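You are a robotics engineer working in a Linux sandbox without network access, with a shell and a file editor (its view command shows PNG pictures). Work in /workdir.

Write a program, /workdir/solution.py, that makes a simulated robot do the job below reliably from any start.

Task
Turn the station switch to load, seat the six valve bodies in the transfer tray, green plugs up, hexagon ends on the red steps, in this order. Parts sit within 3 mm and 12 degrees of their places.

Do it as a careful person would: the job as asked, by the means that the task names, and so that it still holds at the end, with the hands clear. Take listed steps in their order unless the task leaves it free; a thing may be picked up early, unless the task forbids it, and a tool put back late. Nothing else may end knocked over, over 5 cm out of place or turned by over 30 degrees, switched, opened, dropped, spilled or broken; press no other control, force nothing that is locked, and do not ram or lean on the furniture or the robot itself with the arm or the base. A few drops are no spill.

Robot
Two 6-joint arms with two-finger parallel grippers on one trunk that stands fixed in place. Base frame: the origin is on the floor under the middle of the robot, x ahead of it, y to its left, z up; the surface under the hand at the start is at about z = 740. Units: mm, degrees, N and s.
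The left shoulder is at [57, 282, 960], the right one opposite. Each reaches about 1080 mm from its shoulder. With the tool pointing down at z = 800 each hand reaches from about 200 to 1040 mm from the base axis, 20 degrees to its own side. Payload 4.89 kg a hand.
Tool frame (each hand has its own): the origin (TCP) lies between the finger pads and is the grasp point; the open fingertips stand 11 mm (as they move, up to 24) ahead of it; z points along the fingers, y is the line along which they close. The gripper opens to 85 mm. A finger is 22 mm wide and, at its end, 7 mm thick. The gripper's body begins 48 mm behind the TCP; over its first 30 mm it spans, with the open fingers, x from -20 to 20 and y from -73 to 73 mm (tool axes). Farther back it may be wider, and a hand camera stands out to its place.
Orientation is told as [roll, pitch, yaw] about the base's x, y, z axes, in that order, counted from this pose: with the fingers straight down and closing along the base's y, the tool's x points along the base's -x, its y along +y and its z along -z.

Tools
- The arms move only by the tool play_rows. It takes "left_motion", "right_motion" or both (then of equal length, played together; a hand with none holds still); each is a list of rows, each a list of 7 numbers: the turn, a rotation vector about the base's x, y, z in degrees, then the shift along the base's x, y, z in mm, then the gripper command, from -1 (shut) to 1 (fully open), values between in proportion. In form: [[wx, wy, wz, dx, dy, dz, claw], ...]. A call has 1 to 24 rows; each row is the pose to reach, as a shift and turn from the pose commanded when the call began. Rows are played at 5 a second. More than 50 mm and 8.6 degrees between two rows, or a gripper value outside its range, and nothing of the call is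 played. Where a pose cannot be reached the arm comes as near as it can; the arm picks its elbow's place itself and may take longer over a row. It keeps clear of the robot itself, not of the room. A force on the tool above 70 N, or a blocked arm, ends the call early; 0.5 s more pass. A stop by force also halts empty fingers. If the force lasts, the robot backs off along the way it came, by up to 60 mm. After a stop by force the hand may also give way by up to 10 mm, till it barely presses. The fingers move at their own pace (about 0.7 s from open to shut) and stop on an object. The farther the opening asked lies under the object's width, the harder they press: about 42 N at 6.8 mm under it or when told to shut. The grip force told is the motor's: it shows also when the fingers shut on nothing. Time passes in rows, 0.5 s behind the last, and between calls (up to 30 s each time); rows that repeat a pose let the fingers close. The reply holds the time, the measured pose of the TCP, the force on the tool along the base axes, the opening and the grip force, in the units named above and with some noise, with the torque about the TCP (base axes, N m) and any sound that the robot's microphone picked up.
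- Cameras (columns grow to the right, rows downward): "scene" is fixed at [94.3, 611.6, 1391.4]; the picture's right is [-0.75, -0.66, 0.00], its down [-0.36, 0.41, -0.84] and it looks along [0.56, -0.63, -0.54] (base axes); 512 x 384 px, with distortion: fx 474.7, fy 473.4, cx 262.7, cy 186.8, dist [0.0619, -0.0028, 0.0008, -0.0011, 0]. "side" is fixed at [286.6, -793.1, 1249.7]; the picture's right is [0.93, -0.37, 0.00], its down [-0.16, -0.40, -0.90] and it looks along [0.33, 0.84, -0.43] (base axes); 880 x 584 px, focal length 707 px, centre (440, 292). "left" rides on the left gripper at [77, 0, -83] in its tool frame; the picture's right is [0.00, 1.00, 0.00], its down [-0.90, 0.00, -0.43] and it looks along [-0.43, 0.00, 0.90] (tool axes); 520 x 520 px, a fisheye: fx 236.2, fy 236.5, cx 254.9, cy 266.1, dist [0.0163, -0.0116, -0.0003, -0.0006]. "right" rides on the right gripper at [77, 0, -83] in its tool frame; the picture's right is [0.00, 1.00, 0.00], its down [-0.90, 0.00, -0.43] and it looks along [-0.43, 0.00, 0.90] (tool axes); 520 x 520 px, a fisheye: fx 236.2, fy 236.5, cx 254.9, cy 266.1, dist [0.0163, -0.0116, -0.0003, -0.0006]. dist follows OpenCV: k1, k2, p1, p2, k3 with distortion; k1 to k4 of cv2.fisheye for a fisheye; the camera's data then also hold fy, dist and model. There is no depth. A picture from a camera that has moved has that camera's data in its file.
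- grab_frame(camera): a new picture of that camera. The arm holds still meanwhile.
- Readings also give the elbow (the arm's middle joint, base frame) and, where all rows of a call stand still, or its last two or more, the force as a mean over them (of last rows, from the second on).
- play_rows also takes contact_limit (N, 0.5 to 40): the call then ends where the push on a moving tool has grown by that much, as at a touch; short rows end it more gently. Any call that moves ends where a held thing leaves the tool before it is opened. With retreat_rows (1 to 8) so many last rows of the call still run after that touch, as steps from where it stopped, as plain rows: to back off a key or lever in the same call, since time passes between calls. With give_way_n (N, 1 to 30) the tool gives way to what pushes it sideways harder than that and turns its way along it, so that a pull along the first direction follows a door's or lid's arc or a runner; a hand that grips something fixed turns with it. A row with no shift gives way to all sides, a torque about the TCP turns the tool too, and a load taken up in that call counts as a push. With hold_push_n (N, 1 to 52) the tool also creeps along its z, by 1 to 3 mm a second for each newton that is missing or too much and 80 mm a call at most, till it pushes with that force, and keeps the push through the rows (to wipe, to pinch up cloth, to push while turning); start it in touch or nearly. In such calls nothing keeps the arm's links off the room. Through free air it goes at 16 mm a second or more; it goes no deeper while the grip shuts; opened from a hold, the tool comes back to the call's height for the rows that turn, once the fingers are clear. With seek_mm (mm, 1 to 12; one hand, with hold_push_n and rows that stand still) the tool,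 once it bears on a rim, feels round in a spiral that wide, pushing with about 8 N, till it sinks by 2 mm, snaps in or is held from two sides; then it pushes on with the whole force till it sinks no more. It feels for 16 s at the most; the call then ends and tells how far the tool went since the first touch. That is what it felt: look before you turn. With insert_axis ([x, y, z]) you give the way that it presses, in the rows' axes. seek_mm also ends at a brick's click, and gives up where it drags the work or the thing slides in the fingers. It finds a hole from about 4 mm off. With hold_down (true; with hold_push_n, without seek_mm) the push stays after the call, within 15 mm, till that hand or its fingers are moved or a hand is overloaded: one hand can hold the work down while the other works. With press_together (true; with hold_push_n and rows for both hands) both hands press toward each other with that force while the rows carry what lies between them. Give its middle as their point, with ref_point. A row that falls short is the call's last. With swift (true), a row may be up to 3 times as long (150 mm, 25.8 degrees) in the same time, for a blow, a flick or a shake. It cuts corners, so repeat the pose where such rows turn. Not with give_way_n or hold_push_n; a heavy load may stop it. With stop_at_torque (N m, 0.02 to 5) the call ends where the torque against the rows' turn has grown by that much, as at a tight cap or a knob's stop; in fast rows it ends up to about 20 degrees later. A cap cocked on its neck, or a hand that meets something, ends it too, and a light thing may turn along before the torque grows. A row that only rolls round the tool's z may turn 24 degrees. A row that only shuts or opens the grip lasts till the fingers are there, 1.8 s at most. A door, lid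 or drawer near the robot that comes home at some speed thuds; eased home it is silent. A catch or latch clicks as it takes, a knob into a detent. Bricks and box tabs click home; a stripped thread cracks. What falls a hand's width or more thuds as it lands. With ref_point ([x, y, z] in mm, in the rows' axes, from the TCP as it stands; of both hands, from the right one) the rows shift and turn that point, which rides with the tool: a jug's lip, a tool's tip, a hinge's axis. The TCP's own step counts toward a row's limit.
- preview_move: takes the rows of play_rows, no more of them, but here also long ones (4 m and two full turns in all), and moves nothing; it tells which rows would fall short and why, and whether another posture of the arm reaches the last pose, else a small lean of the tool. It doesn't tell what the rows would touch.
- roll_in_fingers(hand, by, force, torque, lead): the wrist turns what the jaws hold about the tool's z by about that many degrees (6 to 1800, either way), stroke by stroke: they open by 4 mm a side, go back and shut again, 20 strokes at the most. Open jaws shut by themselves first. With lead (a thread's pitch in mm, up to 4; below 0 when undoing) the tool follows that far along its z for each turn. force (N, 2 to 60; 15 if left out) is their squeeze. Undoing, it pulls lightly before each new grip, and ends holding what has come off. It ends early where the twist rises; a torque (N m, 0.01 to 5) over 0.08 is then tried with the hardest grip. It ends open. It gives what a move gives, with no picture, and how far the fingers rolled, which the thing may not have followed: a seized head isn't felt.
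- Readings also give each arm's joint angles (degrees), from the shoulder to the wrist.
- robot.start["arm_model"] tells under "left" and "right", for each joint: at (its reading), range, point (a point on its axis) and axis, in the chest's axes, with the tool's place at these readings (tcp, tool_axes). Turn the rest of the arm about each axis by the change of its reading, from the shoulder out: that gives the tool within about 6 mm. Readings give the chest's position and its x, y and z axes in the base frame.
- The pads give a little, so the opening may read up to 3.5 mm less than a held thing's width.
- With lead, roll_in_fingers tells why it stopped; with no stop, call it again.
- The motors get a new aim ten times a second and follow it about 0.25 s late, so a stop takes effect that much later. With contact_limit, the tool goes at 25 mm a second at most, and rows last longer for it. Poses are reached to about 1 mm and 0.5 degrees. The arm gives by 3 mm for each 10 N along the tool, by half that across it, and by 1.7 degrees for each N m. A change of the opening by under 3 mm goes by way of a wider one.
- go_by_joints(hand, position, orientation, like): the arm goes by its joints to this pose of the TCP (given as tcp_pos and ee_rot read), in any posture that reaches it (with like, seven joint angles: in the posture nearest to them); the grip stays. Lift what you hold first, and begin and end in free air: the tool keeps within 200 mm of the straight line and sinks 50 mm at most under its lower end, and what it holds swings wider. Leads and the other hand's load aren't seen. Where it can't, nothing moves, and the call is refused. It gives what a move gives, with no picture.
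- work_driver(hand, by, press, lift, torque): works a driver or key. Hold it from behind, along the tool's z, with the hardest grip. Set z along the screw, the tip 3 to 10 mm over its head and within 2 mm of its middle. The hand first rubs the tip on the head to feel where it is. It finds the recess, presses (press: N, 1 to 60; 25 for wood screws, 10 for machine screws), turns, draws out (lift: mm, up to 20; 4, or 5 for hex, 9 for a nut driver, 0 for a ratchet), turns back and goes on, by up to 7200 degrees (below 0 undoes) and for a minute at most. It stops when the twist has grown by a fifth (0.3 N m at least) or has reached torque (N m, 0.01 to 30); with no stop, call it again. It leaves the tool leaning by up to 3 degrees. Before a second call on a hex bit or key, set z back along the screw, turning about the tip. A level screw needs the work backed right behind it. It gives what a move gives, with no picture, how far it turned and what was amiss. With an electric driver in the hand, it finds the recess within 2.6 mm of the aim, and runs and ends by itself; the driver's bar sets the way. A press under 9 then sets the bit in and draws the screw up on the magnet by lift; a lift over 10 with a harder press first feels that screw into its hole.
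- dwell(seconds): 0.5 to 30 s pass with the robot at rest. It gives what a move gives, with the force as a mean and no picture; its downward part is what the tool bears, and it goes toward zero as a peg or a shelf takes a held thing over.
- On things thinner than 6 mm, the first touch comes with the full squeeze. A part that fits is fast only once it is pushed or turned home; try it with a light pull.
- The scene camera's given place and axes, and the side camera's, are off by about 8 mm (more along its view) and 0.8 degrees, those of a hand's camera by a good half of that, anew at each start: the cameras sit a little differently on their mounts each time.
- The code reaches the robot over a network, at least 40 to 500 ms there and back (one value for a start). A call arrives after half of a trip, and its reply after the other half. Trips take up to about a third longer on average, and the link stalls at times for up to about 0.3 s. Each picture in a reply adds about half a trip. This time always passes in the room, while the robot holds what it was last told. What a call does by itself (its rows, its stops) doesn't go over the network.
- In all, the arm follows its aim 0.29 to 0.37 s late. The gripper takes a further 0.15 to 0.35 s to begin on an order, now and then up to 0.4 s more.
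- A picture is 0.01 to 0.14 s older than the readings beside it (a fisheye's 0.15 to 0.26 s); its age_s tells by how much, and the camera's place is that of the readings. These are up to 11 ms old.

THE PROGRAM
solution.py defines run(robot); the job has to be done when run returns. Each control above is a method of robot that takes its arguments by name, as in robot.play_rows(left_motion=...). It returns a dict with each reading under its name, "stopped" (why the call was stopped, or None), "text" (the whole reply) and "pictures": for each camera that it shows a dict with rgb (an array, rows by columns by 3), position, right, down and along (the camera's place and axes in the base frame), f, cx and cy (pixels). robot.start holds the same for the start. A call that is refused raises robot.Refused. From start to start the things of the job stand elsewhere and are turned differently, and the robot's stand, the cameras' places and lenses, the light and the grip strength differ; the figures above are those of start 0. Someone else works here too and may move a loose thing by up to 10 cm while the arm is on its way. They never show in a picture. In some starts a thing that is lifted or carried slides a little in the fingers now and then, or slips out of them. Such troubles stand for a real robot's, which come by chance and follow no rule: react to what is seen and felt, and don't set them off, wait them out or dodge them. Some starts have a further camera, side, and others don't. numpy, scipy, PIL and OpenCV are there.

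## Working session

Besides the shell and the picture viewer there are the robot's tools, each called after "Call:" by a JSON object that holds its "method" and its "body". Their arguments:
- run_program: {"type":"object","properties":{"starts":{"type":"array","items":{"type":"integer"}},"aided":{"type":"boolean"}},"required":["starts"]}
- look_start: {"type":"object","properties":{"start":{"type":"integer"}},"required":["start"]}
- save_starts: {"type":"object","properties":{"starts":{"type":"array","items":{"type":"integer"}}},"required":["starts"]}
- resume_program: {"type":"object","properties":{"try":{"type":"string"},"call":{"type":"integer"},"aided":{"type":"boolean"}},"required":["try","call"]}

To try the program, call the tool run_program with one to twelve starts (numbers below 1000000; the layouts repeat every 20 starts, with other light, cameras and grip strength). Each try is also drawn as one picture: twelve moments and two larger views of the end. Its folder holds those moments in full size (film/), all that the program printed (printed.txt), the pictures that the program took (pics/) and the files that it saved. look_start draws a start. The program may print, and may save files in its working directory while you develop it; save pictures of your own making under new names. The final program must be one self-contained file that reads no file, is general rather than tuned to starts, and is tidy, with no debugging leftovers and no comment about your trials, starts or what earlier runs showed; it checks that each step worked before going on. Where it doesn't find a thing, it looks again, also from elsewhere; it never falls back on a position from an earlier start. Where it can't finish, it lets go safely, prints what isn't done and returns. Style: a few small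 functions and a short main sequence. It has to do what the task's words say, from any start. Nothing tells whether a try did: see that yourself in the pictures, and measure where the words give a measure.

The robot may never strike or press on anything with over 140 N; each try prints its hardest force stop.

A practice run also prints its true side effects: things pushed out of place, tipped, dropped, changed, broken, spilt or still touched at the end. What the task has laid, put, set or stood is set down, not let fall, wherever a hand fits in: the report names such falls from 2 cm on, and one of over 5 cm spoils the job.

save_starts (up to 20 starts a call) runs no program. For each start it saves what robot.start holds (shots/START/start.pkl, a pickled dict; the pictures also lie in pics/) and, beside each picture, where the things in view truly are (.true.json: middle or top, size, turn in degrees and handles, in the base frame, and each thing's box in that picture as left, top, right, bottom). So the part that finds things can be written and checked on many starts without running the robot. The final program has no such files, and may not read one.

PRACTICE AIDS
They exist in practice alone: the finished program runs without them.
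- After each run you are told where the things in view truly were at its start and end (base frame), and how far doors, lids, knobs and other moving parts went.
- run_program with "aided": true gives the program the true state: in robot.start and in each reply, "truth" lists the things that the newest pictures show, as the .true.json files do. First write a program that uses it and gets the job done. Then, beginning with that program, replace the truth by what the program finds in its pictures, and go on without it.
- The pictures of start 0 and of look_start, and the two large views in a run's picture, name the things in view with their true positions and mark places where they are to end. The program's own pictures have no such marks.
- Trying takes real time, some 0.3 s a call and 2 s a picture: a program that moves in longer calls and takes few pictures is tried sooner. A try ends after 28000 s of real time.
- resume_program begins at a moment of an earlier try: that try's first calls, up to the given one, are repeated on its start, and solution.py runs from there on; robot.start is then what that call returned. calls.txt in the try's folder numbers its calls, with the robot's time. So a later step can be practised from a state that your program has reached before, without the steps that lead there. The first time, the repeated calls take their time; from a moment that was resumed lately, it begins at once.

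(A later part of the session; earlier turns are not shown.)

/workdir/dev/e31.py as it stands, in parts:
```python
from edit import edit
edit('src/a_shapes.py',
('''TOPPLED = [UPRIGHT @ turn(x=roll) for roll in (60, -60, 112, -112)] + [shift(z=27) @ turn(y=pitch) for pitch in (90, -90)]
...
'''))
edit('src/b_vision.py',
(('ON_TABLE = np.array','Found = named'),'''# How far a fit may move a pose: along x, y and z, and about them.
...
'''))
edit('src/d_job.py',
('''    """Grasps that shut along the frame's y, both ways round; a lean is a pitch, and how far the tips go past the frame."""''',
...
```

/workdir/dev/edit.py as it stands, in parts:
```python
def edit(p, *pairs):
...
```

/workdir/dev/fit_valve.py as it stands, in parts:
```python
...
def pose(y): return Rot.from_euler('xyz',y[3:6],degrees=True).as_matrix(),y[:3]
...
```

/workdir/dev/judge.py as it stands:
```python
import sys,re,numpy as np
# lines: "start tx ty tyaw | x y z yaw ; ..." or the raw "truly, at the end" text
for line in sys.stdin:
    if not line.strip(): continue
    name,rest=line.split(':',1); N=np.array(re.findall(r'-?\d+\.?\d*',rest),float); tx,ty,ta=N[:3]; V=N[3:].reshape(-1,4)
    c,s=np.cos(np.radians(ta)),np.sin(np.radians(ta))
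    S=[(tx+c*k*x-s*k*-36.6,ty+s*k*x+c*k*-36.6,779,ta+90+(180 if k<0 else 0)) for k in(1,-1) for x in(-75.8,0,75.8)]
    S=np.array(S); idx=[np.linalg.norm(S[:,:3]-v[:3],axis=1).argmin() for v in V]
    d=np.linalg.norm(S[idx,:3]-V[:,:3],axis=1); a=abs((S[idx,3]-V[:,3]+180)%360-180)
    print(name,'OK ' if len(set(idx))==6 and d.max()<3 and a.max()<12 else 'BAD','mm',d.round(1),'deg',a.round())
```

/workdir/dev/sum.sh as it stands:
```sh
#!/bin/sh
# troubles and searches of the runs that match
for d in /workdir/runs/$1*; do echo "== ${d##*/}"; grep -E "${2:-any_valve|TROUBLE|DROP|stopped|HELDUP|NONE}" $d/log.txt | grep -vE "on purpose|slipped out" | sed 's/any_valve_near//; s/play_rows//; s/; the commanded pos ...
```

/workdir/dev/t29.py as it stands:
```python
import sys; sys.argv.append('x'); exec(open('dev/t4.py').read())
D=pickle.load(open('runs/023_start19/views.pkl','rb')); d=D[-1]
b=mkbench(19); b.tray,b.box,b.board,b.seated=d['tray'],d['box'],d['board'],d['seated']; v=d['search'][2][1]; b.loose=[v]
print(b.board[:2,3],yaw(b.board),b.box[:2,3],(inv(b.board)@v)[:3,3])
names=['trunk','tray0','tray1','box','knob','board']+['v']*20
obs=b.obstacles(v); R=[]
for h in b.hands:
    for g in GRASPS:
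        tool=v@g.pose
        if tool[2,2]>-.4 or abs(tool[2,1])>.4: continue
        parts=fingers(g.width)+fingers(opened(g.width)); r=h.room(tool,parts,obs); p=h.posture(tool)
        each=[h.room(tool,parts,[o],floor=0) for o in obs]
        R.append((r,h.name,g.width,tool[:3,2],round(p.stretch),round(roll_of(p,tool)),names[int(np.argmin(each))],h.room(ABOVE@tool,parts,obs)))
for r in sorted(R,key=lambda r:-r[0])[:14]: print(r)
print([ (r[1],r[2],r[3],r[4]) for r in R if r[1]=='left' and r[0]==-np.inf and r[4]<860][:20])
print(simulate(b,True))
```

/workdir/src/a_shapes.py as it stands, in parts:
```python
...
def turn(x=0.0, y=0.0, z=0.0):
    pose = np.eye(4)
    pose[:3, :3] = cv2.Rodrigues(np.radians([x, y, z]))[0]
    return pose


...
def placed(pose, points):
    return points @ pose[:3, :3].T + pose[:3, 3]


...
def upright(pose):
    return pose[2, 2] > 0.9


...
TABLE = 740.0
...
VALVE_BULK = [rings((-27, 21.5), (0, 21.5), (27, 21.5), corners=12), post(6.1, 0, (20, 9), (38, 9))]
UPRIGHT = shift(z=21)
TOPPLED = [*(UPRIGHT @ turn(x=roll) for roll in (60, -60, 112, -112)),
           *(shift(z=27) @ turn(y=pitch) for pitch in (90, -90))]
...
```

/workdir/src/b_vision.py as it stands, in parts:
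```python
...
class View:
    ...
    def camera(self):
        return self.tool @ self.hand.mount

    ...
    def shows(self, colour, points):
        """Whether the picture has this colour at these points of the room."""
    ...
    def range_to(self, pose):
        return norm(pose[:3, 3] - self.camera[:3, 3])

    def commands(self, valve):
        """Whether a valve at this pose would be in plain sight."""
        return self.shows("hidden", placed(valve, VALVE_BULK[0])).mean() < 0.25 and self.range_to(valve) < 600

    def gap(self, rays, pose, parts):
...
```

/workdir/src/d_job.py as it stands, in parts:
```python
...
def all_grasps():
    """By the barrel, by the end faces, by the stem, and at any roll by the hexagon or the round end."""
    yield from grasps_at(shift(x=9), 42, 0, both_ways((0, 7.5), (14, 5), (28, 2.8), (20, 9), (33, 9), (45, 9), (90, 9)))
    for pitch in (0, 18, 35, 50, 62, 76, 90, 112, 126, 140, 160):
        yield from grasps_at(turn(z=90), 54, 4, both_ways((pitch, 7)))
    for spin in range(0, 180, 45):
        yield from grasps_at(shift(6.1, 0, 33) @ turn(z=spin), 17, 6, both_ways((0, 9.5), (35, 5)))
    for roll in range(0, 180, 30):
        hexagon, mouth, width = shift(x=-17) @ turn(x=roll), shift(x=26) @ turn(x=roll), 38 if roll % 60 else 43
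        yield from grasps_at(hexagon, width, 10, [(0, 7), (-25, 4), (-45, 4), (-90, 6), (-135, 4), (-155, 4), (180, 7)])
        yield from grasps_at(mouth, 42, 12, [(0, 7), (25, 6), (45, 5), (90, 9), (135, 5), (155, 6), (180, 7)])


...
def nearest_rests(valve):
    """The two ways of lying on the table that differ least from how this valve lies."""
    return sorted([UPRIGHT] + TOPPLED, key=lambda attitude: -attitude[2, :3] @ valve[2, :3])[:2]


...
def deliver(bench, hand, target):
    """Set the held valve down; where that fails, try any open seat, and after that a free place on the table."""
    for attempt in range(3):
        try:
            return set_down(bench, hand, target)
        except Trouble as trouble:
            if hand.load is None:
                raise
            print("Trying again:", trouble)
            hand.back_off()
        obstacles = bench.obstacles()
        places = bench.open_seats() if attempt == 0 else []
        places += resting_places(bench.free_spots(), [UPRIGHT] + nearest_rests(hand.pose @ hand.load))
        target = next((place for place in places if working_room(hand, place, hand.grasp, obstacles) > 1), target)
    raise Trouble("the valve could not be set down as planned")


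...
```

```bash
cd /workdir && dev/sum.sh 024_start24 "any_valve|TROUBLE|DROP|stopped|HELDUP|NONE|plan .*(t[1-9]|cost[0-9][0-9])" 150; for s in 12 19 20 21 23; do dev/sum.sh 024_start$s "TROUBLE|stopped|HELDUP|NONE|any_valve.*score (-|0\.[0-6])" 150; done
```

```text
== 024_start24
[c62 p16] at [ 827.4 -283.8] score 0.83 (830.2,-283.0,760.3 y173.3 t0.4) err[ 0.3 0. -0.2] dy-0.7 tt0
[c107 p24] DROP at [ 822.4 -282.4 859.8]
[c123 p29] at [ 794.2 -281.2] score 0.68 (793.5,-270.2,767.0 y-145.9 t89.4) err[ 0.2 -0.1 0.1] dy-142.9 tt90
[c123 p29] plan right valve (793.5,-270.2,767.0 y-145.9 t89.4) grasp w43 x-19 cost13 tilt44 -> (560.0,-120.0,761.0 y0.0 t0.0) 
[c133 p30]  4 (right hand): SLIP[781.9, -272.3, 881.7]
[c151 p33]  10 (right hand): SLIP[562.6, -312.5, 863.1]
[c170 p39] at [ 479.9 -312.7] score 0.81 (475.7,-319.6,761.4 y42.9 t110.1) err[ 0.2 -0.8 0.4] dy-0.1 tt112
[c170 p39] plan right valve (475.7,-319.6,761.4 y42.9 t110.1) grasp w54 x0 cost8 tilt60 -> (560.0,-120.0,761.0 y0.0 t0.0) 
[c182 p40] DROP at [517.9 -75.5 854.7]
[c201 p46] at [551.2 -58.7] score 0.69 (549.7,-68.2,767.3 y-92.0 t89.7) err[-0.2 0.1 0.4] dy-157.0 tt90
[c201 p46] plan right valve (549.7,-68.2,767.3 y-92.0 t89.7) grasp w42 x7 cost4 tilt62 -> (560.0,-120.0,761.0 y0.0 t0.0) 
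[c238 p52]  9 (right hand): SLIP[773.0, -206.2, 866.4]
[c257 p58] at [ 800.8 -547.8] score 0.74 (787.0,-527.2,766.7 y-9.1 t89.1) err[-0.3 0.1 -0.2] dy-130.1 tt90
[c257 p58] plan right valve (787.0,-527.2,766.7 y-9.1 t89.1) grasp w17 x8 cost8 tilt54 -> (777.5,16.3,771.0 y-123.4 t0.0) 
[c268 p59] DROP at [ 767. -217.5 904. ]
[c287 p65] at [ 722.9 -296.4] score 0.83 (718.2,-298.2,770.4 y57.0 t141.9) err[ 0.1 0.2 -0.3] dy1.0 tt143
[c287 p65] plan right valve (718.2,-298.2,770.4 y57.0 t141.9) grasp w42 x27 cost13 tilt28 -> (480.0,40.0,767.0 y0.0 t90.0) 
[c324 p73] at [480. 40.] score 0.72 (481.6,40.7,767.0 y115.8 t90.3) err[ 0.1 -0.3 -0. ] dy-64.2 tt90
[c324 p73] plan right valve (481.6,40.7,767.0 y115.8 t90.3) grasp w42 x8 cost2 tilt57 -> (480.0,40.0,761.0 y0.0 t0.0) 
[c362 p81] at [323.4 284.7] score -0.49 (337.1,304.1,783.9 y160.2 t158.2) err[-144.8 265.3 7. ] dy160.2 tt0
[c374 p82] DROP at [749.8 13. 870.5]
[c390 p87] at [787.4 -4.1] score 0.83 (780.2,5.1,777.4 y-97.1 t111.2) err[-0.2 0. 0.3] dy-0.1 tt112
[c390 p87] plan right valve (780.2,5.1,777.4 y-97.1 t111.2) grasp w42 x26 cost13 tilt22 -> (520.0,-280.0,761.0 y30.0 t112.0) 
[c426 p95] at [ 520. -280.] score 0.81 (520.2,-279.6,761.2 y30.1 t110.3) err[ 0.2 -0.7 0.3] dy0.1 tt112
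[c426 p95] plan right valve (520.2,-279.6,761.2 y30.1 t110.3) grasp w54 x0 cost8 tilt60 -> (520.0,-280.0,761.0 y0.0 t0.0) 
[c436 p96]  22 (right hand): SLIP['heard: thud'] [519.9, -248.9, 919.9]
[c452 p101] at [ 749.7 -228.5] score 0.88 (761.1,-218.6,771.2 y173.2 t142.3) err[-0.1 0. 0.5] dy-0.8 tt143
[c452 p101] plan right valve (761.1,-218.6,771.2 y173.2 t142.3) grasp w42 x7 cost6 tilt52 -> (520.0,-280.0,767.0 y0.0 t90.0) 
[c488 p109] at [ 520. -280.] score 0.68 (519.7,-280.1,767.1 y55.9 t89.4) err[ 0.2 -0. 0.2] dy-124.1 tt90
[c488 p109] plan left valve (519.7,-280.1,767.1 y55.9 t89.4) grasp w42 x8 cost4 tilt44 -> (520.0,-280.0,761.0 y30.0 t0.0) 
[c634 p135]  4 (right hand): SLIP[527.7, -275.7, 861.0]
[c653 p141] at [ 579.3 -345.4] score 0.81 (575.2,-352.6,760.6 y62.0 t110.3) err[ 0.3 -0.3 -0.4] dy0.0 tt112
[c653 p141] plan right valve (575.2,-352.6,760.6 y62.0 t110.3) grasp w54 x-0 cost9 tilt60 -> (560.0,-120.0,761.0 y0.0 t0.0) 
[c663 p142]  20 (right hand): SLIP['heard: thud'] [567.1, -205.0, 919.4]
[c682 p148] at [ 718.4 -365.1] score 0.79 (722.9,-360.7,761.2 y-143.0 t110.3) err[-0.3 -0.1 0.2] dy-0.0 tt112
[c682 p148] plan right valve (722.9,-360.7,761.2 y-143.0 t110.3) grasp w54 x0 cost8 tilt60 -> (560.0,-120.0,761.0 y0.0 t0.0) 
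[c691 p149]  4 (right hand): SLIP[729.7, -369.2, 852.5]
[c710 p155] at [ 714.6 -372.5] score 0.78 (719.5,-368.1,761.5 y-145.3 t110.4) err[0.1 0.4 0.5] dy-0.3 tt112
[c710 p155] plan right valve (719.5,-368.1,761.5 y-145.3 t110.4) grasp w54 x0 cost8 tilt60 -> (560.0,-120.0,761.0 y0.0 t0.0) 
[c727 p158] set_down TROUBLE the valve cannot be put where it was meant to go
[c755 p165] at [ 560. -120.] score 0.81 (561.9,-93.4,760.4 y0.0 t110.0) err[-0.1 -0.4 -0.5] dy0.0 tt112
[c755 p165] plan right valve (561.9,-93.4,760.4 y0.0 t110.0) grasp w54 x0 cost9 tilt60 -> (560.0,-120.0,761.0 y0.0 t0.0) 
[c768 p167] set_down TROUBLE the valve cannot be put where it was meant to go
[c795 p174] at [ 560. -120.] score 0.82 (561.4,-94.2,760.8 y0.2 t110.2) err[ 0.3 -0.2 -0.1] dy0.2 tt112
[c795 p174] plan right valve (561.4,-94.2,760.8 y0.2 t110.2) grasp w54 x0 cost9 tilt60 -> (560.0,-120.0,761.0 y0.0 t0.0) 
[c805 p175]  9 (right hand): SLIP['heard: thud'] [561.6, -84.4, 919.4]
[c816 p178] pick_up TROUBLE things do not lie as they did
[c832 p183] at [ 632.2 -116.4] score 0.84 (632.1,-116.8,760.9 y118.1 t109.9) err[ 0.2 -0.1 -0. ] dy0.1 tt112
[c832 p183] plan right valve (632.1,-116.8,760.9 y118.1 t109.9) grasp w54 x-0 cost6 tilt50 -> (560.0,-120.0,761.0 y0.0 t112.0) 
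[c871 p191] at [ 560. -120.] score 0.81 (560.5,-123.0,760.8 y1.1 t109.3) err[-0.4 -0. 0. ] dy1.1 tt112
[c871 p191] plan right valve (560.5,-123.0,760.8 y1.1 t109.3) grasp w54 x-0 cost9 tilt59 -> (560.0,-120.0,761.0 y0.0 t0.0) 
== 024_start12
== 024_start19
[c86 p21] at [ 751.3 -122.7] score 0.37 (753.4,-128.4,772.6 y155.6 t81.8) err[ 2.5 -3.1 8.9] dy145.6 tt60
[c134 p34] at [ 909.1 -175.8] score 0.61 (906.8,-178.9,761.2 y37.1 t91.9) err[-0.1 -0.7 2.9] dy0.1 tt112
[c289 p67] set_down TROUBLE the valve cannot be put where it was meant to go
[c317 p74] at [366.6 92.4] score -0.50 (380.3,111.8,783.9 y160.2 t158.2) err[-142.6 119. 18. ] dy159.2 tt112
== 024_start20
== 024_start21
[c90 p23] at [ 623.8 -174.8] score 0.64 (612.5,-161.5,765.5 y6.0 t89.2) err[ 0.7 -0.5 -1.3] dy134.0 tt90
[c231 p51] at [ 666.4 -185.4] score 0.60 (651.5,-171.2,768.4 y-64.3 t91.3) err[ 0.1 -0.5 1.2] dy51.7 tt90
[c258 p57] at [ 583. -127.2] score 0.68 (567.3,-111.2,778.4 y110.8 t85.3) err[-0.4 -0.5 0.1] dy3.8 tt85
== 024_start23
[c88 p21] at [749.9 -71.2] score 0.69 (738.7,-57.1,767.1 y-30.1 t90.2) err[-0.1 0.1 0.1] dy122.9 tt90
[c281 p61] set_down TROUBLE the valve cannot be put where it was meant to go
[c309 p68] at [333.1 34.2] score -0.49 (346.8,53.6,783.9 y160.2 t158.2) err[-137.1 140.7 18. ] dy159.2 tt112
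[c335 p74] set_down TROUBLE the valve cannot be put where it was meant to go
[c363 p81] at [337.6 31.4] score -0.50 (335.7,36.1,777.2 y79.4 t141.3) err[-141.6 123.9 12.5] dy79.4 tt112
[c409 p92] at [334.7 31.4] score -0.50 (332.8,36.1,777.2 y79.4 t141.3) err[-144.5 160.9 1.5] dy79.4 tt0
```

```bash
cd /workdir && cat > dev/e32.py <<'EOF'
from edit import edit
edit('src/a_shapes.py',
('return pose[2, 2] > 0.9','return pose[2, 2] > 0.98'),
('''TOPPLED = [''','''LEANING = [UPRIGHT @ turn(x=roll) for roll in (13, -13)]  # let go like this, a valve rights itself
TOPPLED = ['''))
edit('src/b_vision.py',
('''        """Whether a valve at this pose would be in plain sight."""
        return self.shows("hidden", placed(valve, VALVE_BULK[0])).mean() < 0.25 and self.range_to(valve) < 600
''','''        """Whether a valve at this pose would be in plain sight: not hidden, not far, and not at a grazing angle."""
        near = self.range_to(valve) < min(600, 2 * (self.camera[2, 3] - TABLE))
        return near and self.shows("hidden", placed(valve, VALVE_BULK[0])).mean() < 0.25
'''))
edit('src/d_job.py',
('(0, 18, 35, 50, 62,','(0, 18, 35, 46, 50, 62,'),
('[UPRIGHT] + nearest_rests(hand.pose @ hand.load)','[UPRIGHT] + LEANING + nearest_rests(hand.pose @ hand.load)'))
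EOF
python3 dev/e32.py && ./mk.sh && python3 dev/t29.py | tail -1
```

```text
1278 solution.py
 |l54/29 r9 T |r54/66 r8 T |l42/0 r14 S 3s
```

Call:
{"method": "run_program", "body": {"starts": [1000,1021,1042,1063,1084,1105,1126,1147,1168,1189]}}

```text
start 1000: the program ran to its end; ended at 576 s after 284 calls; force stops 0; side effects: none; picture: runs/025_start1000/film.png
truly, at the start (base frame, mm): station switch middle [638.0, 335.0, 806.0], turned to -40.0 degrees (shut -40.0, open 40.0); transfer tray middle [593.0, 106.0, 751.0], turned -30.0 degrees; plugged valve body middle [773.0, -222.0, 769.0], turned -136.0 degrees; plugged valve body middle [751.0, -134.0, 769.0], turned 3.0 degrees; plugged valve body middle [469.0, -311.0, 769.0], turned -158.0 degrees; plugged valve body middle [731.0, -307.0, 769.0], turned 25.0 degrees; plugged valve body middle [562.0, -243.0, 769.0], turned 117.0 degrees; plugged valve body middle [446.0, -72.0, 769.0], turned -99.0 degrees; leaflet middle [921.0, -4.0, 873.0], turned -90.0 degrees
truly, at the end (base frame, mm): station switch middle [638.0, 335.0, 806.0], turned to 40.0 degrees (shut -40.0, open 40.0); transfer tray middle [593.0, 106.0, 751.0], turned -30.0 degrees; plugged valve body middle [548.0, 175.0, 779.0], turned -121.0 degrees; plugged valve body middle [677.0, 99.0, 779.0], turned -120.0 degrees; plugged valve body middle [612.0, 137.0, 779.0], turned -120.0 degrees; plugged valve body middle [508.0, 113.0, 779.0], turned 60.0 degrees; plugged valve body middle [575.0, 74.0, 779.0], turned 60.0 degrees; plugged valve body middle [639.0, 37.0, 779.0], turned 60.0 degrees
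truly, parts that move: station switch turns from -40 (shut) to 40 (open) degrees: -40 at the start, -40 to 40 on the way, 40 at the end
The switch is at LOAD.
Looking again: the valve slipped out of the fingers
All six valves are seated.

start 1021: the program ran to its end; ended at 640 s after 303 calls; force stops 0; side effects: none; picture: runs/025_start1021/film.png
truly, at the start (base frame, mm): station switch middle [638.0, 235.0, 806.0], turned to -40.0 degrees (shut -40.0, open 40.0); transfer tray middle [555.0, -71.0, 751.0], turned 17.0 degrees; plugged valve body middle [413.0, -244.0, 769.0], turned 1.0 degrees; plugged valve body middle [611.0, -405.0, 769.0], turned 170.0 degrees; plugged valve body middle [752.0, -303.0, 769.0], turned -91.0 degrees; plugged valve body middle [621.0, -322.0, 769.0], turned 96.0 degrees; plugged valve body middle [801.0, -367.0, 769.0], turned 180.0 degrees; plugged valve body middle [571.0, -522.0, 769.0], turned 123.0 degrees; leaflet middle [894.0, 24.0, 873.0], turned -86.0 degrees
truly, at the end (base frame, mm): station switch middle [638.0, 235.0, 806.0], turned to 40.0 degrees (shut -40.0, open 40.0); transfer tray middle [555.0, -71.0, 751.0], turned 17.0 degrees; plugged valve body middle [617.0, -15.0, 779.0], turned -73.0 degrees; plugged valve body middle [544.0, -36.0, 779.0], turned -73.0 degrees; plugged valve body middle [565.0, -107.0, 779.0], turned 107.0 degrees; plugged valve body middle [493.0, -128.0, 779.0], turned 107.0 degrees; plugged valve body middle [639.0, -84.0, 779.0], turned 107.0 degrees; plugged valve body middle [472.0, -58.0, 779.0], turned -73.0 degrees
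truly, parts that move: station switch turns from -40 (shut) to 40 (open) degrees: -40 at the start, -40 to 40 on the way, 40 at the end
The switch is at LOAD.
Looking again: the valve slipped out of the fingers
Looking again: the arm was held up
Looking again: the valve slipped out of the fingers
All six valves are seated.

start 1042: the program ran to its end; ended at 748 s after 389 calls; force stops 0; side effects: none; picture: runs/025_start1042/film.png
truly, at the start (base frame, mm): station switch middle [788.0, 385.0, 806.0], turned to -40.0 degrees (shut -40.0, open 40.0); transfer tray middle [623.0, 244.0, 751.0], turned 138.0 degrees; plugged valve body middle [780.0, -148.0, 769.0], turned -55.0 degrees; plugged valve body middle [703.0, 4.0, 769.0], turned -4.0 degrees; plugged valve body middle [680.0, -122.0, 769.0], turned -149.0 degrees; plugged valve body middle [620.0, -282.0, 769.0], turned 15.0 degrees; plugged valve body middle [874.0, -230.0, 769.0], turned 139.0 degrees; plugged valve body middle [922.0, -84.0, 769.0], turned -75.0 degrees
truly, at the end (base frame, mm): station switch middle [788.0, 385.0, 806.0], turned to 40.0 degrees (shut -40.0, open 40.0); transfer tray middle [623.0, 244.0, 751.0], turned 138.0 degrees; plugged valve body middle [647.0, 272.0, 779.0], turned -132.0 degrees; plugged valve body middle [598.0, 216.0, 779.0], turned 49.0 degrees; plugged valve body middle [591.0, 323.0, 779.0], turned -132.0 degrees; plugged valve body middle [704.0, 220.0, 779.0], turned -132.0 degrees; plugged valve body middle [542.0, 268.0, 779.0], turned 48.0 degrees; plugged valve body middle [655.0, 165.0, 779.0], turned 48.0 degrees
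truly, parts that move: station switch turns from -40 (shut) to 40 (open) degrees: -40 at the start, -40 to 40 on the way, 40 at the end
The switch is at LOAD.
Looking again: the valve slipped out of the fingers
Trying again: the valve does not come to rest at its place
Trying again: the valve does not come to rest at its place
All six valves are seated.

start 1063: the program ran to its end; ended at 434 s after 228 calls; force stops 0; side effects: none; picture: runs/025_start1063/film.png
truly, at the start (base frame, mm): station switch middle [788.0, 285.0, 806.0], turned to -40.0 degrees (shut -40.0, open 40.0); transfer tray middle [694.0, 48.0, 751.0], turned 7.0 degrees; plugged valve body middle [700.0, -402.0, 769.0], turned 0.0 degrees; plugged valve body middle [802.0, -134.0, 769.0], turned -81.0 degrees; plugged valve body middle [690.0, -288.0, 769.0], turned -63.0 degrees; plugged valve body middle [906.0, -345.0, 769.0], turned 151.0 degrees; plugged valve body middle [694.0, -190.0, 769.0], turned -136.0 degrees; plugged valve body middle [905.0, -181.0, 769.0], turned -161.0 degrees
truly, at the end (base frame, mm): station switch middle [788.0, 285.0, 806.0], turned to 40.0 degrees (shut -40.0, open 40.0); transfer tray middle [694.0, 48.0, 751.0], turned 7.0 degrees; plugged valve body middle [766.0, 93.0, 779.0], turned -83.0 degrees; plugged valve body middle [699.0, 12.0, 779.0], turned 97.0 degrees; plugged valve body middle [615.0, 75.0, 779.0], turned -83.0 degrees; plugged valve body middle [689.0, 84.0, 779.0], turned -83.0 degrees; plugged valve body middle [774.0, 21.0, 779.0], turned 97.0 degrees; plugged valve body middle [624.0, 3.0, 779.0], turned 97.0 degrees
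truly, parts that move: station switch turns from -40 (shut) to 40 (open) degrees: -40 at the start, -40 to 40 on the way, 40 at the end
The switch is at LOAD.
All six valves are seated.

start 1084: the program ran to its end; ended at 497 s after 231 calls; force stops 0; side effects: none; picture: runs/025_start1084/film.png
truly, at the start (base frame, mm): station switch middle [738.0, 235.0, 806.0], turned to -40.0 degrees (shut -40.0, open 40.0); transfer tray middle [757.0, -14.0, 751.0], turned 147.0 degrees; plugged valve body middle [501.0, -412.0, 769.0], turned 68.0 degrees; plugged valve body middle [683.0, -331.0, 769.0], turned 175.0 degrees; plugged valve body middle [673.0, -247.0, 769.0], turned -46.0 degrees; plugged valve body middle [819.0, -207.0, 769.0], turned -81.0 degrees; plugged valve body middle [739.0, -446.0, 769.0], turned -111.0 degrees; plugged valve body middle [830.0, -283.0, 769.0], turned 174.0 degrees
truly, at the end (base frame, mm): station switch middle [738.0, 235.0, 806.0], turned to 39.9 degrees (shut -40.0, open 40.0); transfer tray middle [757.0, -14.0, 751.0], turned 147.0 degrees; plugged valve body middle [714.0, 58.0, 779.0], turned -124.0 degrees; plugged valve body middle [800.0, -87.0, 779.0], turned 57.0 degrees; plugged valve body middle [737.0, -44.0, 779.0], turned 57.0 degrees; plugged valve body middle [841.0, -26.0, 779.0], turned -123.0 degrees; plugged valve body middle [673.0, -3.0, 779.0], turned 57.0 degrees; plugged valve body middle [778.0, 16.0, 779.0], turned -124.0 degrees
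truly, parts that move: station switch turns from -40 (shut) to 40 (open) degrees: -40 at the start, -40 to 39.9 on the way, 39.9 at the end
The switch is at LOAD.
All six valves are seated.

start 1105: the program ran to its end; ended at 609 s after 255 calls; force stops 0; side effects: none; picture: runs/025_start1105/film.png
truly, at the start (base frame, mm): station switch middle [738.0, 385.0, 806.0], turned to -40.0 degrees (shut -40.0, open 40.0); transfer tray middle [663.0, 143.0, 751.0], turned 135.0 degrees; plugged valve body middle [576.0, -74.0, 769.0], turned -35.0 degrees; plugged valve body middle [760.0, -229.0, 769.0], turned 16.0 degrees; plugged valve body middle [627.0, -236.0, 769.0], turned 132.0 degrees; plugged valve body middle [839.0, -359.0, 769.0], turned 49.0 degrees; plugged valve body middle [885.0, 6.0, 769.0], turned 81.0 degrees; plugged valve body middle [862.0, -118.0, 769.0], turned -45.0 degrees
truly, at the end (base frame, mm): station switch middle [738.0, 385.0, 806.0], turned to 40.0 degrees (shut -40.0, open 40.0); transfer tray middle [663.0, 143.0, 751.0], turned 135.0 degrees; plugged valve body middle [583.0, 170.0, 779.0], turned 45.0 degrees; plugged valve body middle [637.0, 117.0, 779.0], turned 46.0 degrees; plugged valve body middle [634.0, 222.0, 779.0], turned -135.0 degrees; plugged valve body middle [689.0, 169.0, 779.0], turned -135.0 degrees; plugged valve body middle [692.0, 63.0, 779.0], turned 45.0 degrees; plugged valve body middle [743.0, 115.0, 779.0], turned -135.0 degrees
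truly, parts that move: station switch turns from -40 (shut) to 40 (open) degrees: -40 at the start, -40 to 40 on the way, 40 at the end
The switch is at LOAD.
Looking again: things do not lie as they did
All six valves are seated.

start 1126: the program ran to its end; ended at 913 s after 467 calls; force stops 0; side effects: none; picture: runs/025_start1126/film.png
truly, at the start (base frame, mm): station switch middle [738.0, 285.0, 806.0], turned to -40.0 degrees (shut -40.0, open 40.0); transfer tray middle [775.0, 66.0, 751.0], turned -11.0 degrees; plugged valve body middle [652.0, -198.0, 769.0], turned 159.0 degrees; plugged valve body middle [539.0, -394.0, 769.0], turned -166.0 degrees; plugged valve body middle [637.0, -324.0, 769.0], turned 120.0 degrees; plugged valve body middle [766.0, -239.0, 769.0], turned 15.0 degrees; plugged valve body middle [833.0, -146.0, 769.0], turned -85.0 degrees; plugged valve body middle [868.0, -261.0, 769.0], turned -77.0 degrees
truly, at the end (base frame, mm): station switch middle [738.0, 285.0, 806.0], turned to 40.0 degrees (shut -40.0, open 40.0); transfer tray middle [775.0, 66.0, 751.0], turned -11.0 degrees; plugged valve body middle [856.0, 87.0, 779.0], turned -101.0 degrees; plugged valve body middle [708.0, 117.0, 779.0], turned -101.0 degrees; plugged valve body middle [694.0, 45.0, 779.0], turned 78.0 degrees; plugged valve body middle [842.0, 16.0, 779.0], turned 78.0 degrees; plugged valve body middle [782.0, 102.0, 779.0], turned -102.0 degrees; plugged valve body middle [767.0, 29.0, 779.0], turned 79.0 degrees
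truly, parts that move: station switch turns from -40 (shut) to 40 (open) degrees: -40 at the start, -40 to 40 on the way, 40 at the end
The switch is at LOAD.
Trying again: the valve does not come to rest at its place
Looking again: the valve slipped out of the fingers
Looking again: the valve slipped out of the fingers
Looking again: the valve slipped out of the fingers
Looking again: the valve slipped out of the fingers
All six valves are seated.

start 1147: the program ran to its end; ended at 479 s after 222 calls; force stops 0; side effects: none; picture: runs/025_start1147/film.png
truly, at the start (base frame, mm): station switch middle [688.0, 285.0, 806.0], turned to -40.0 degrees (shut -40.0, open 40.0); transfer tray middle [548.0, -3.0, 751.0], turned -10.0 degrees; plugged valve body middle [824.0, -441.0, 769.0], turned 129.0 degrees; plugged valve body middle [530.0, -161.0, 769.0], turned -129.0 degrees; plugged valve body middle [599.0, -268.0, 769.0], turned 4.0 degrees; plugged valve body middle [889.0, -345.0, 769.0], turned 175.0 degrees; plugged valve body middle [797.0, -107.0, 769.0], turned 132.0 degrees; plugged valve body middle [801.0, -253.0, 769.0], turned 107.0 degrees
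truly, at the end (base frame, mm): station switch middle [688.0, 285.0, 806.0], turned to 40.0 degrees (shut -40.0, open 40.0); transfer tray middle [548.0, -3.0, 751.0], turned -10.0 degrees; plugged valve body middle [542.0, -39.0, 779.0], turned 80.0 degrees; plugged valve body middle [553.0, 33.0, 779.0], turned -100.0 degrees; plugged valve body middle [467.0, -26.0, 779.0], turned 80.0 degrees; plugged valve body middle [616.0, -52.0, 779.0], turned 81.0 degrees; plugged valve body middle [479.0, 46.0, 779.0], turned -100.0 degrees; plugged valve body middle [628.0, 20.0, 779.0], turned -100.0 degrees
truly, parts that move: station switch turns from -40 (shut) to 40 (open) degrees: -40 at the start, -40 to 40 on the way, 40 at the end
The switch is at LOAD.
All six valves are seated.

start 1168: the program ran to its end; ended at 481 s after 239 calls; force stops 0; side effects: none; picture: runs/025_start1168/film.png
truly, at the start (base frame, mm): station switch middle [738.0, 285.0, 806.0], turned to -40.0 degrees (shut -40.0, open 40.0); transfer tray middle [731.0, 43.0, 751.0], turned -12.0 degrees; plugged valve body middle [706.0, -213.0, 769.0], turned 143.0 degrees; plugged valve body middle [602.0, -130.0, 769.0], turned 38.0 degrees; plugged valve body middle [754.0, -336.0, 769.0], turned -109.0 degrees; plugged valve body middle [670.0, -429.0, 769.0], turned -59.0 degrees; plugged valve body middle [842.0, -207.0, 769.0], turned 104.0 degrees; plugged valve body middle [1005.0, -345.0, 769.0], turned 57.0 degrees
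truly, at the end (base frame, mm): station switch middle [738.0, 285.0, 806.0], turned to 40.0 degrees (shut -40.0, open 40.0); transfer tray middle [731.0, 43.0, 751.0], turned -12.0 degrees; plugged valve body middle [724.0, 7.0, 779.0], turned 78.0 degrees; plugged valve body middle [649.0, 22.0, 779.0], turned 78.0 degrees; plugged valve body middle [739.0, 79.0, 779.0], turned -102.0 degrees; plugged valve body middle [664.0, 94.0, 779.0], turned -101.0 degrees; plugged valve body middle [813.0, 63.0, 779.0], turned -102.0 degrees; plugged valve body middle [798.0, -8.0, 779.0], turned 79.0 degrees
truly, parts that move: station switch turns from -40 (shut) to 40 (open) degrees: -40 at the start, -40 to 40 on the way, 40 at the end
The switch is at LOAD.
Looking again: things do not lie as they did
All six valves are seated.

start 1189: the program ran to its end; ended at 473 s after 234 calls; force stops 0; side effects: none; picture: runs/025_start1189/film.png
truly, at the start (base frame, mm): station switch middle [688.0, 285.0, 806.0], turned to -40.0 degrees (shut -40.0, open 40.0); transfer tray middle [703.0, 57.0, 751.0], turned 169.0 degrees; plugged valve body middle [598.0, -236.0, 769.0], turned 41.0 degrees; plugged valve body middle [508.0, 28.0, 769.0], turned 14.0 degrees; plugged valve body middle [843.0, -255.0, 769.0], turned 104.0 degrees; plugged valve body middle [790.0, -166.0, 769.0], turned -155.0 degrees; plugged valve body middle [463.0, -110.0, 769.0], turned 90.0 degrees; plugged valve body middle [883.0, -345.0, 769.0], turned 6.0 degrees
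truly, at the end (base frame, mm): station switch middle [688.0, 285.0, 806.0], turned to 40.0 degrees (shut -40.0, open 40.0); transfer tray middle [703.0, 57.0, 751.0], turned 169.0 degrees; plugged valve body middle [635.0, 106.0, 779.0], turned -101.0 degrees; plugged valve body middle [771.0, 7.0, 779.0], turned 79.0 degrees; plugged valve body middle [709.0, 92.0, 779.0], turned -101.0 degrees; plugged valve body middle [785.0, 78.0, 779.0], turned -101.0 degrees; plugged valve body middle [622.0, 35.0, 779.0], turned 79.0 degrees; plugged valve body middle [696.0, 21.0, 779.0], turned 79.0 degrees
truly, parts that move: station switch turns from -40 (shut) to 40 (open) degrees: -40 at the start, -40 to 40 on the way, 40 at the end
The switch is at LOAD.
All six valves are seated.
```

```bash
cd /workdir && python3 dev/judge.py <<'EOF'
1000: 593 106 -30; 548 175 779 -121; 677 99 779 -120; 612 137 779 -120; 508 113 779 60; 575 74 779 60; 639 37 779 60
1021: 555 -71 17; 617 -15 779 -73; 544 -36 779 -73; 565 -107 779 107; 493 -128 779 107; 639 -84 779 107; 472 -58 779 -73
1042: 623 244 138; 647 272 779 -132; 598 216 779 49; 591 323 779 -132; 704 220 779 -132; 542 268 779 48; 655 165 779 48
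1063: 694 48 7; 766 93 779 -83; 699 12 779 97; 615 75 779 -83; 689 84 779 -83; 774 21 779 97; 624 3 779 97
1084: 757 -14 147; 714 58 779 -124; 800 -87 779 57; 737 -44 779 57; 841 -26 779 -123; 673 -3 779 57; 778 16 779 -124
1105: 663 143 135; 583 170 779 45; 637 117 779 46; 634 222 779 -135; 689 169 779 -135; 692 63 779 45; 743 115 779 -135
1126: 775 66 -11; 856 87 779 -101; 708 117 779 -101; 694 45 779 78; 842 16 779 78; 782 102 779 -102; 767 29 779 79
1147: 548 -3 -10; 542 -39 779 80; 553 33 779 -100; 467 -26 779 80; 616 -52 779 81; 479 46 779 -100; 628 20 779 -100
1168: 731 43 -12; 724 7 779 78; 649 22 779 78; 739 79 779 -102; 664 94 779 -101; 813 63 779 -102; 798 -8 779 79
1189: 703 57 169; 635 106 779 -101; 771 7 779 79; 709 92 779 -101; 785 78 779 -101; 622 35 779 79; 696 21 779 79
EOF
grep HELDUP runs/025_start1021/log.txt | sed 's/time:.*left_joint/left_joint/' | cut -c1-900; dev/sum.sh 025_start1021 "any_valve|TROUBLE|stopped|NONE|plan " 150
```

```text
1000 OK  mm [2.4 0.8 1.  1.3 0.4 1.5] deg [1. 0. 0. 0. 0. 0.]
1021 OK  mm [1.2 0.3 1.2 0.3 0.8 0.2] deg [0. 0. 0. 0. 0. 0.]
1042 OK  mm [0.9 0.9 1.1 0.5 0.5 1.1] deg [0. 1. 0. 0. 0. 0.]
1063 OK  mm [1.3 0.6 0.7 0.6 0.3 1. ] deg [0. 0. 0. 0. 0. 0.]
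1084 OK  mm [0.6 1.2 0.7 1.5 0.6 1.3] deg [1. 0. 0. 0. 0. 1.]
1105 OK  mm [0.9 0.2 1.4 0.2 1.4 0.6] deg [0. 1. 0. 0. 0. 0.]
1126 OK  mm [0.6 0.7 0.6 0.6 0.1 1.5] deg [0. 0. 1. 1. 1. 0.]
1147 OK  mm [0.4 1.4 0.1 0.4 0.7 1. ] deg [0. 0. 0. 1. 0. 0.]
1168 OK  mm [0.6 1.  0.4 0.7 0.3 0.7] deg [0. 0. 0. 1. 0. 1.]
1189 OK  mm [1.5 0.7 1.4 0.8 0.7 0.1] deg [0. 0. 0. 0. 0. 0.]
[436s c209 p45] HELDUP right [ 700.  -436.3  853.4] miss [ 2.6 -3.6  2.3  3.3 -3.9 -2.1] 18 roll -96 stretch 518 left_joint angles: [-41.6, -17.7, 0.0, 111.0, 93.4, 90.0, -41.6] | left_elbow: [-32.3, 328.1, 1362.8] | right_tcp_pos: [700.0, -436.1, 853.2] | right_ee_rot: [-9.0, 61.2, 90.3] | right_ft_force: [-0.8, -0.3, 0.2] | right_torque: [0.05, 0.0, -0.05] | right_width: 62.1 | right_grip_force: 0.1 | right_joint angles: [5.6, 43.0, 0.0, 101.4, 153.6, 151.2, -95.5] | right_elbow: [348.7, -385.9, 1271.2] | right hand out of reach, approached as far as the arm can: row 18 (row 18: the arm would meet the robot's body; short by 5.0 mm and 5.0 deg
== 025_start1021
[c62 p16] at [ 789.5 -359.1] score 0.87 (801.4,-367.1,760.1 y179.6 t0.1)
[c65 p17] plan right valve (621.5,-321.4,761.0 y95.5 t0.0) grasp w42 x9 cost-1 tilt0 -> (493.2,-128.2,771.0 y106.7 t0.0) 
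[c92 p22] plan right valve (751.8,-300.9,761.0 y-91.2 t0.0) grasp w42 x9 cost-1 tilt0 -> (565.5,-106.3,771.0 y106.6 t0.0) 
[c120 p27] plan right valve (801.4,-367.1,760.1 y179.6 t0.1) grasp w42 x9 cost-1 tilt0 -> (638.2,-85.0,771.0 y106.6 t0.0) 
[c147 p32] plan right valve (413.7,-243.5,761.0 y0.4 t0.0) grasp w42 x9 cost-1 tilt0 -> (617.4,-14.7,771.0 y-73.4 t0.0) 
[c178 p38] plan right valve (612.6,-404.6,761.0 y170.6 t0.0) grasp w42 x9 cost-1 tilt0 -> (544.6,-36.4,771.0 y-73.3 t0.0) 
[c187 p39]  4 (right hand): SLIP[602.8, -403.3, 860.4]
[c206 p45] at [ 706.6 -440.4] score 0.84 (699.5,-444.2,760.4 y10.4 t110.1)
[c206 p45] plan right valve (699.5,-444.2,760.4 y10.4 t110.1) grasp w54 x0 cost8 tilt64 -> (680.0,-240.0,761.0 y0.0 t0.0) 
[c209 p45] pick_up TROUBLE the arm was held up
[c216 p47] plan right valve (699.5,-444.2,760.4 y10.4 t110.1) grasp w54 x0 cost10 tilt48 -> (680.0,-240.0,761.0 y0.0 t0.0) 
[c227 p48]  5 (right hand): SLIP['heard: thud'] [679.4, -296.8, 853.7]
[c247 p54] at [ 793.3 -178.3] score 0.87 (810.2,-169.8,771.5 y58.3 t45.9)
[c247 p54] plan right valve (810.2,-169.8,771.5 y58.3 t45.9) grasp w17 x6 cost5 tilt46 -> (544.8,-36.3,771.0 y-73.4 t0.0) 
[c274 p59] plan right valve (571.4,-520.7,761.0 y122.9 t0.0) grasp w42 x9 cost-1 tilt0 -> (471.9,-57.8,771.0 y-73.4 t0.0) 
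```

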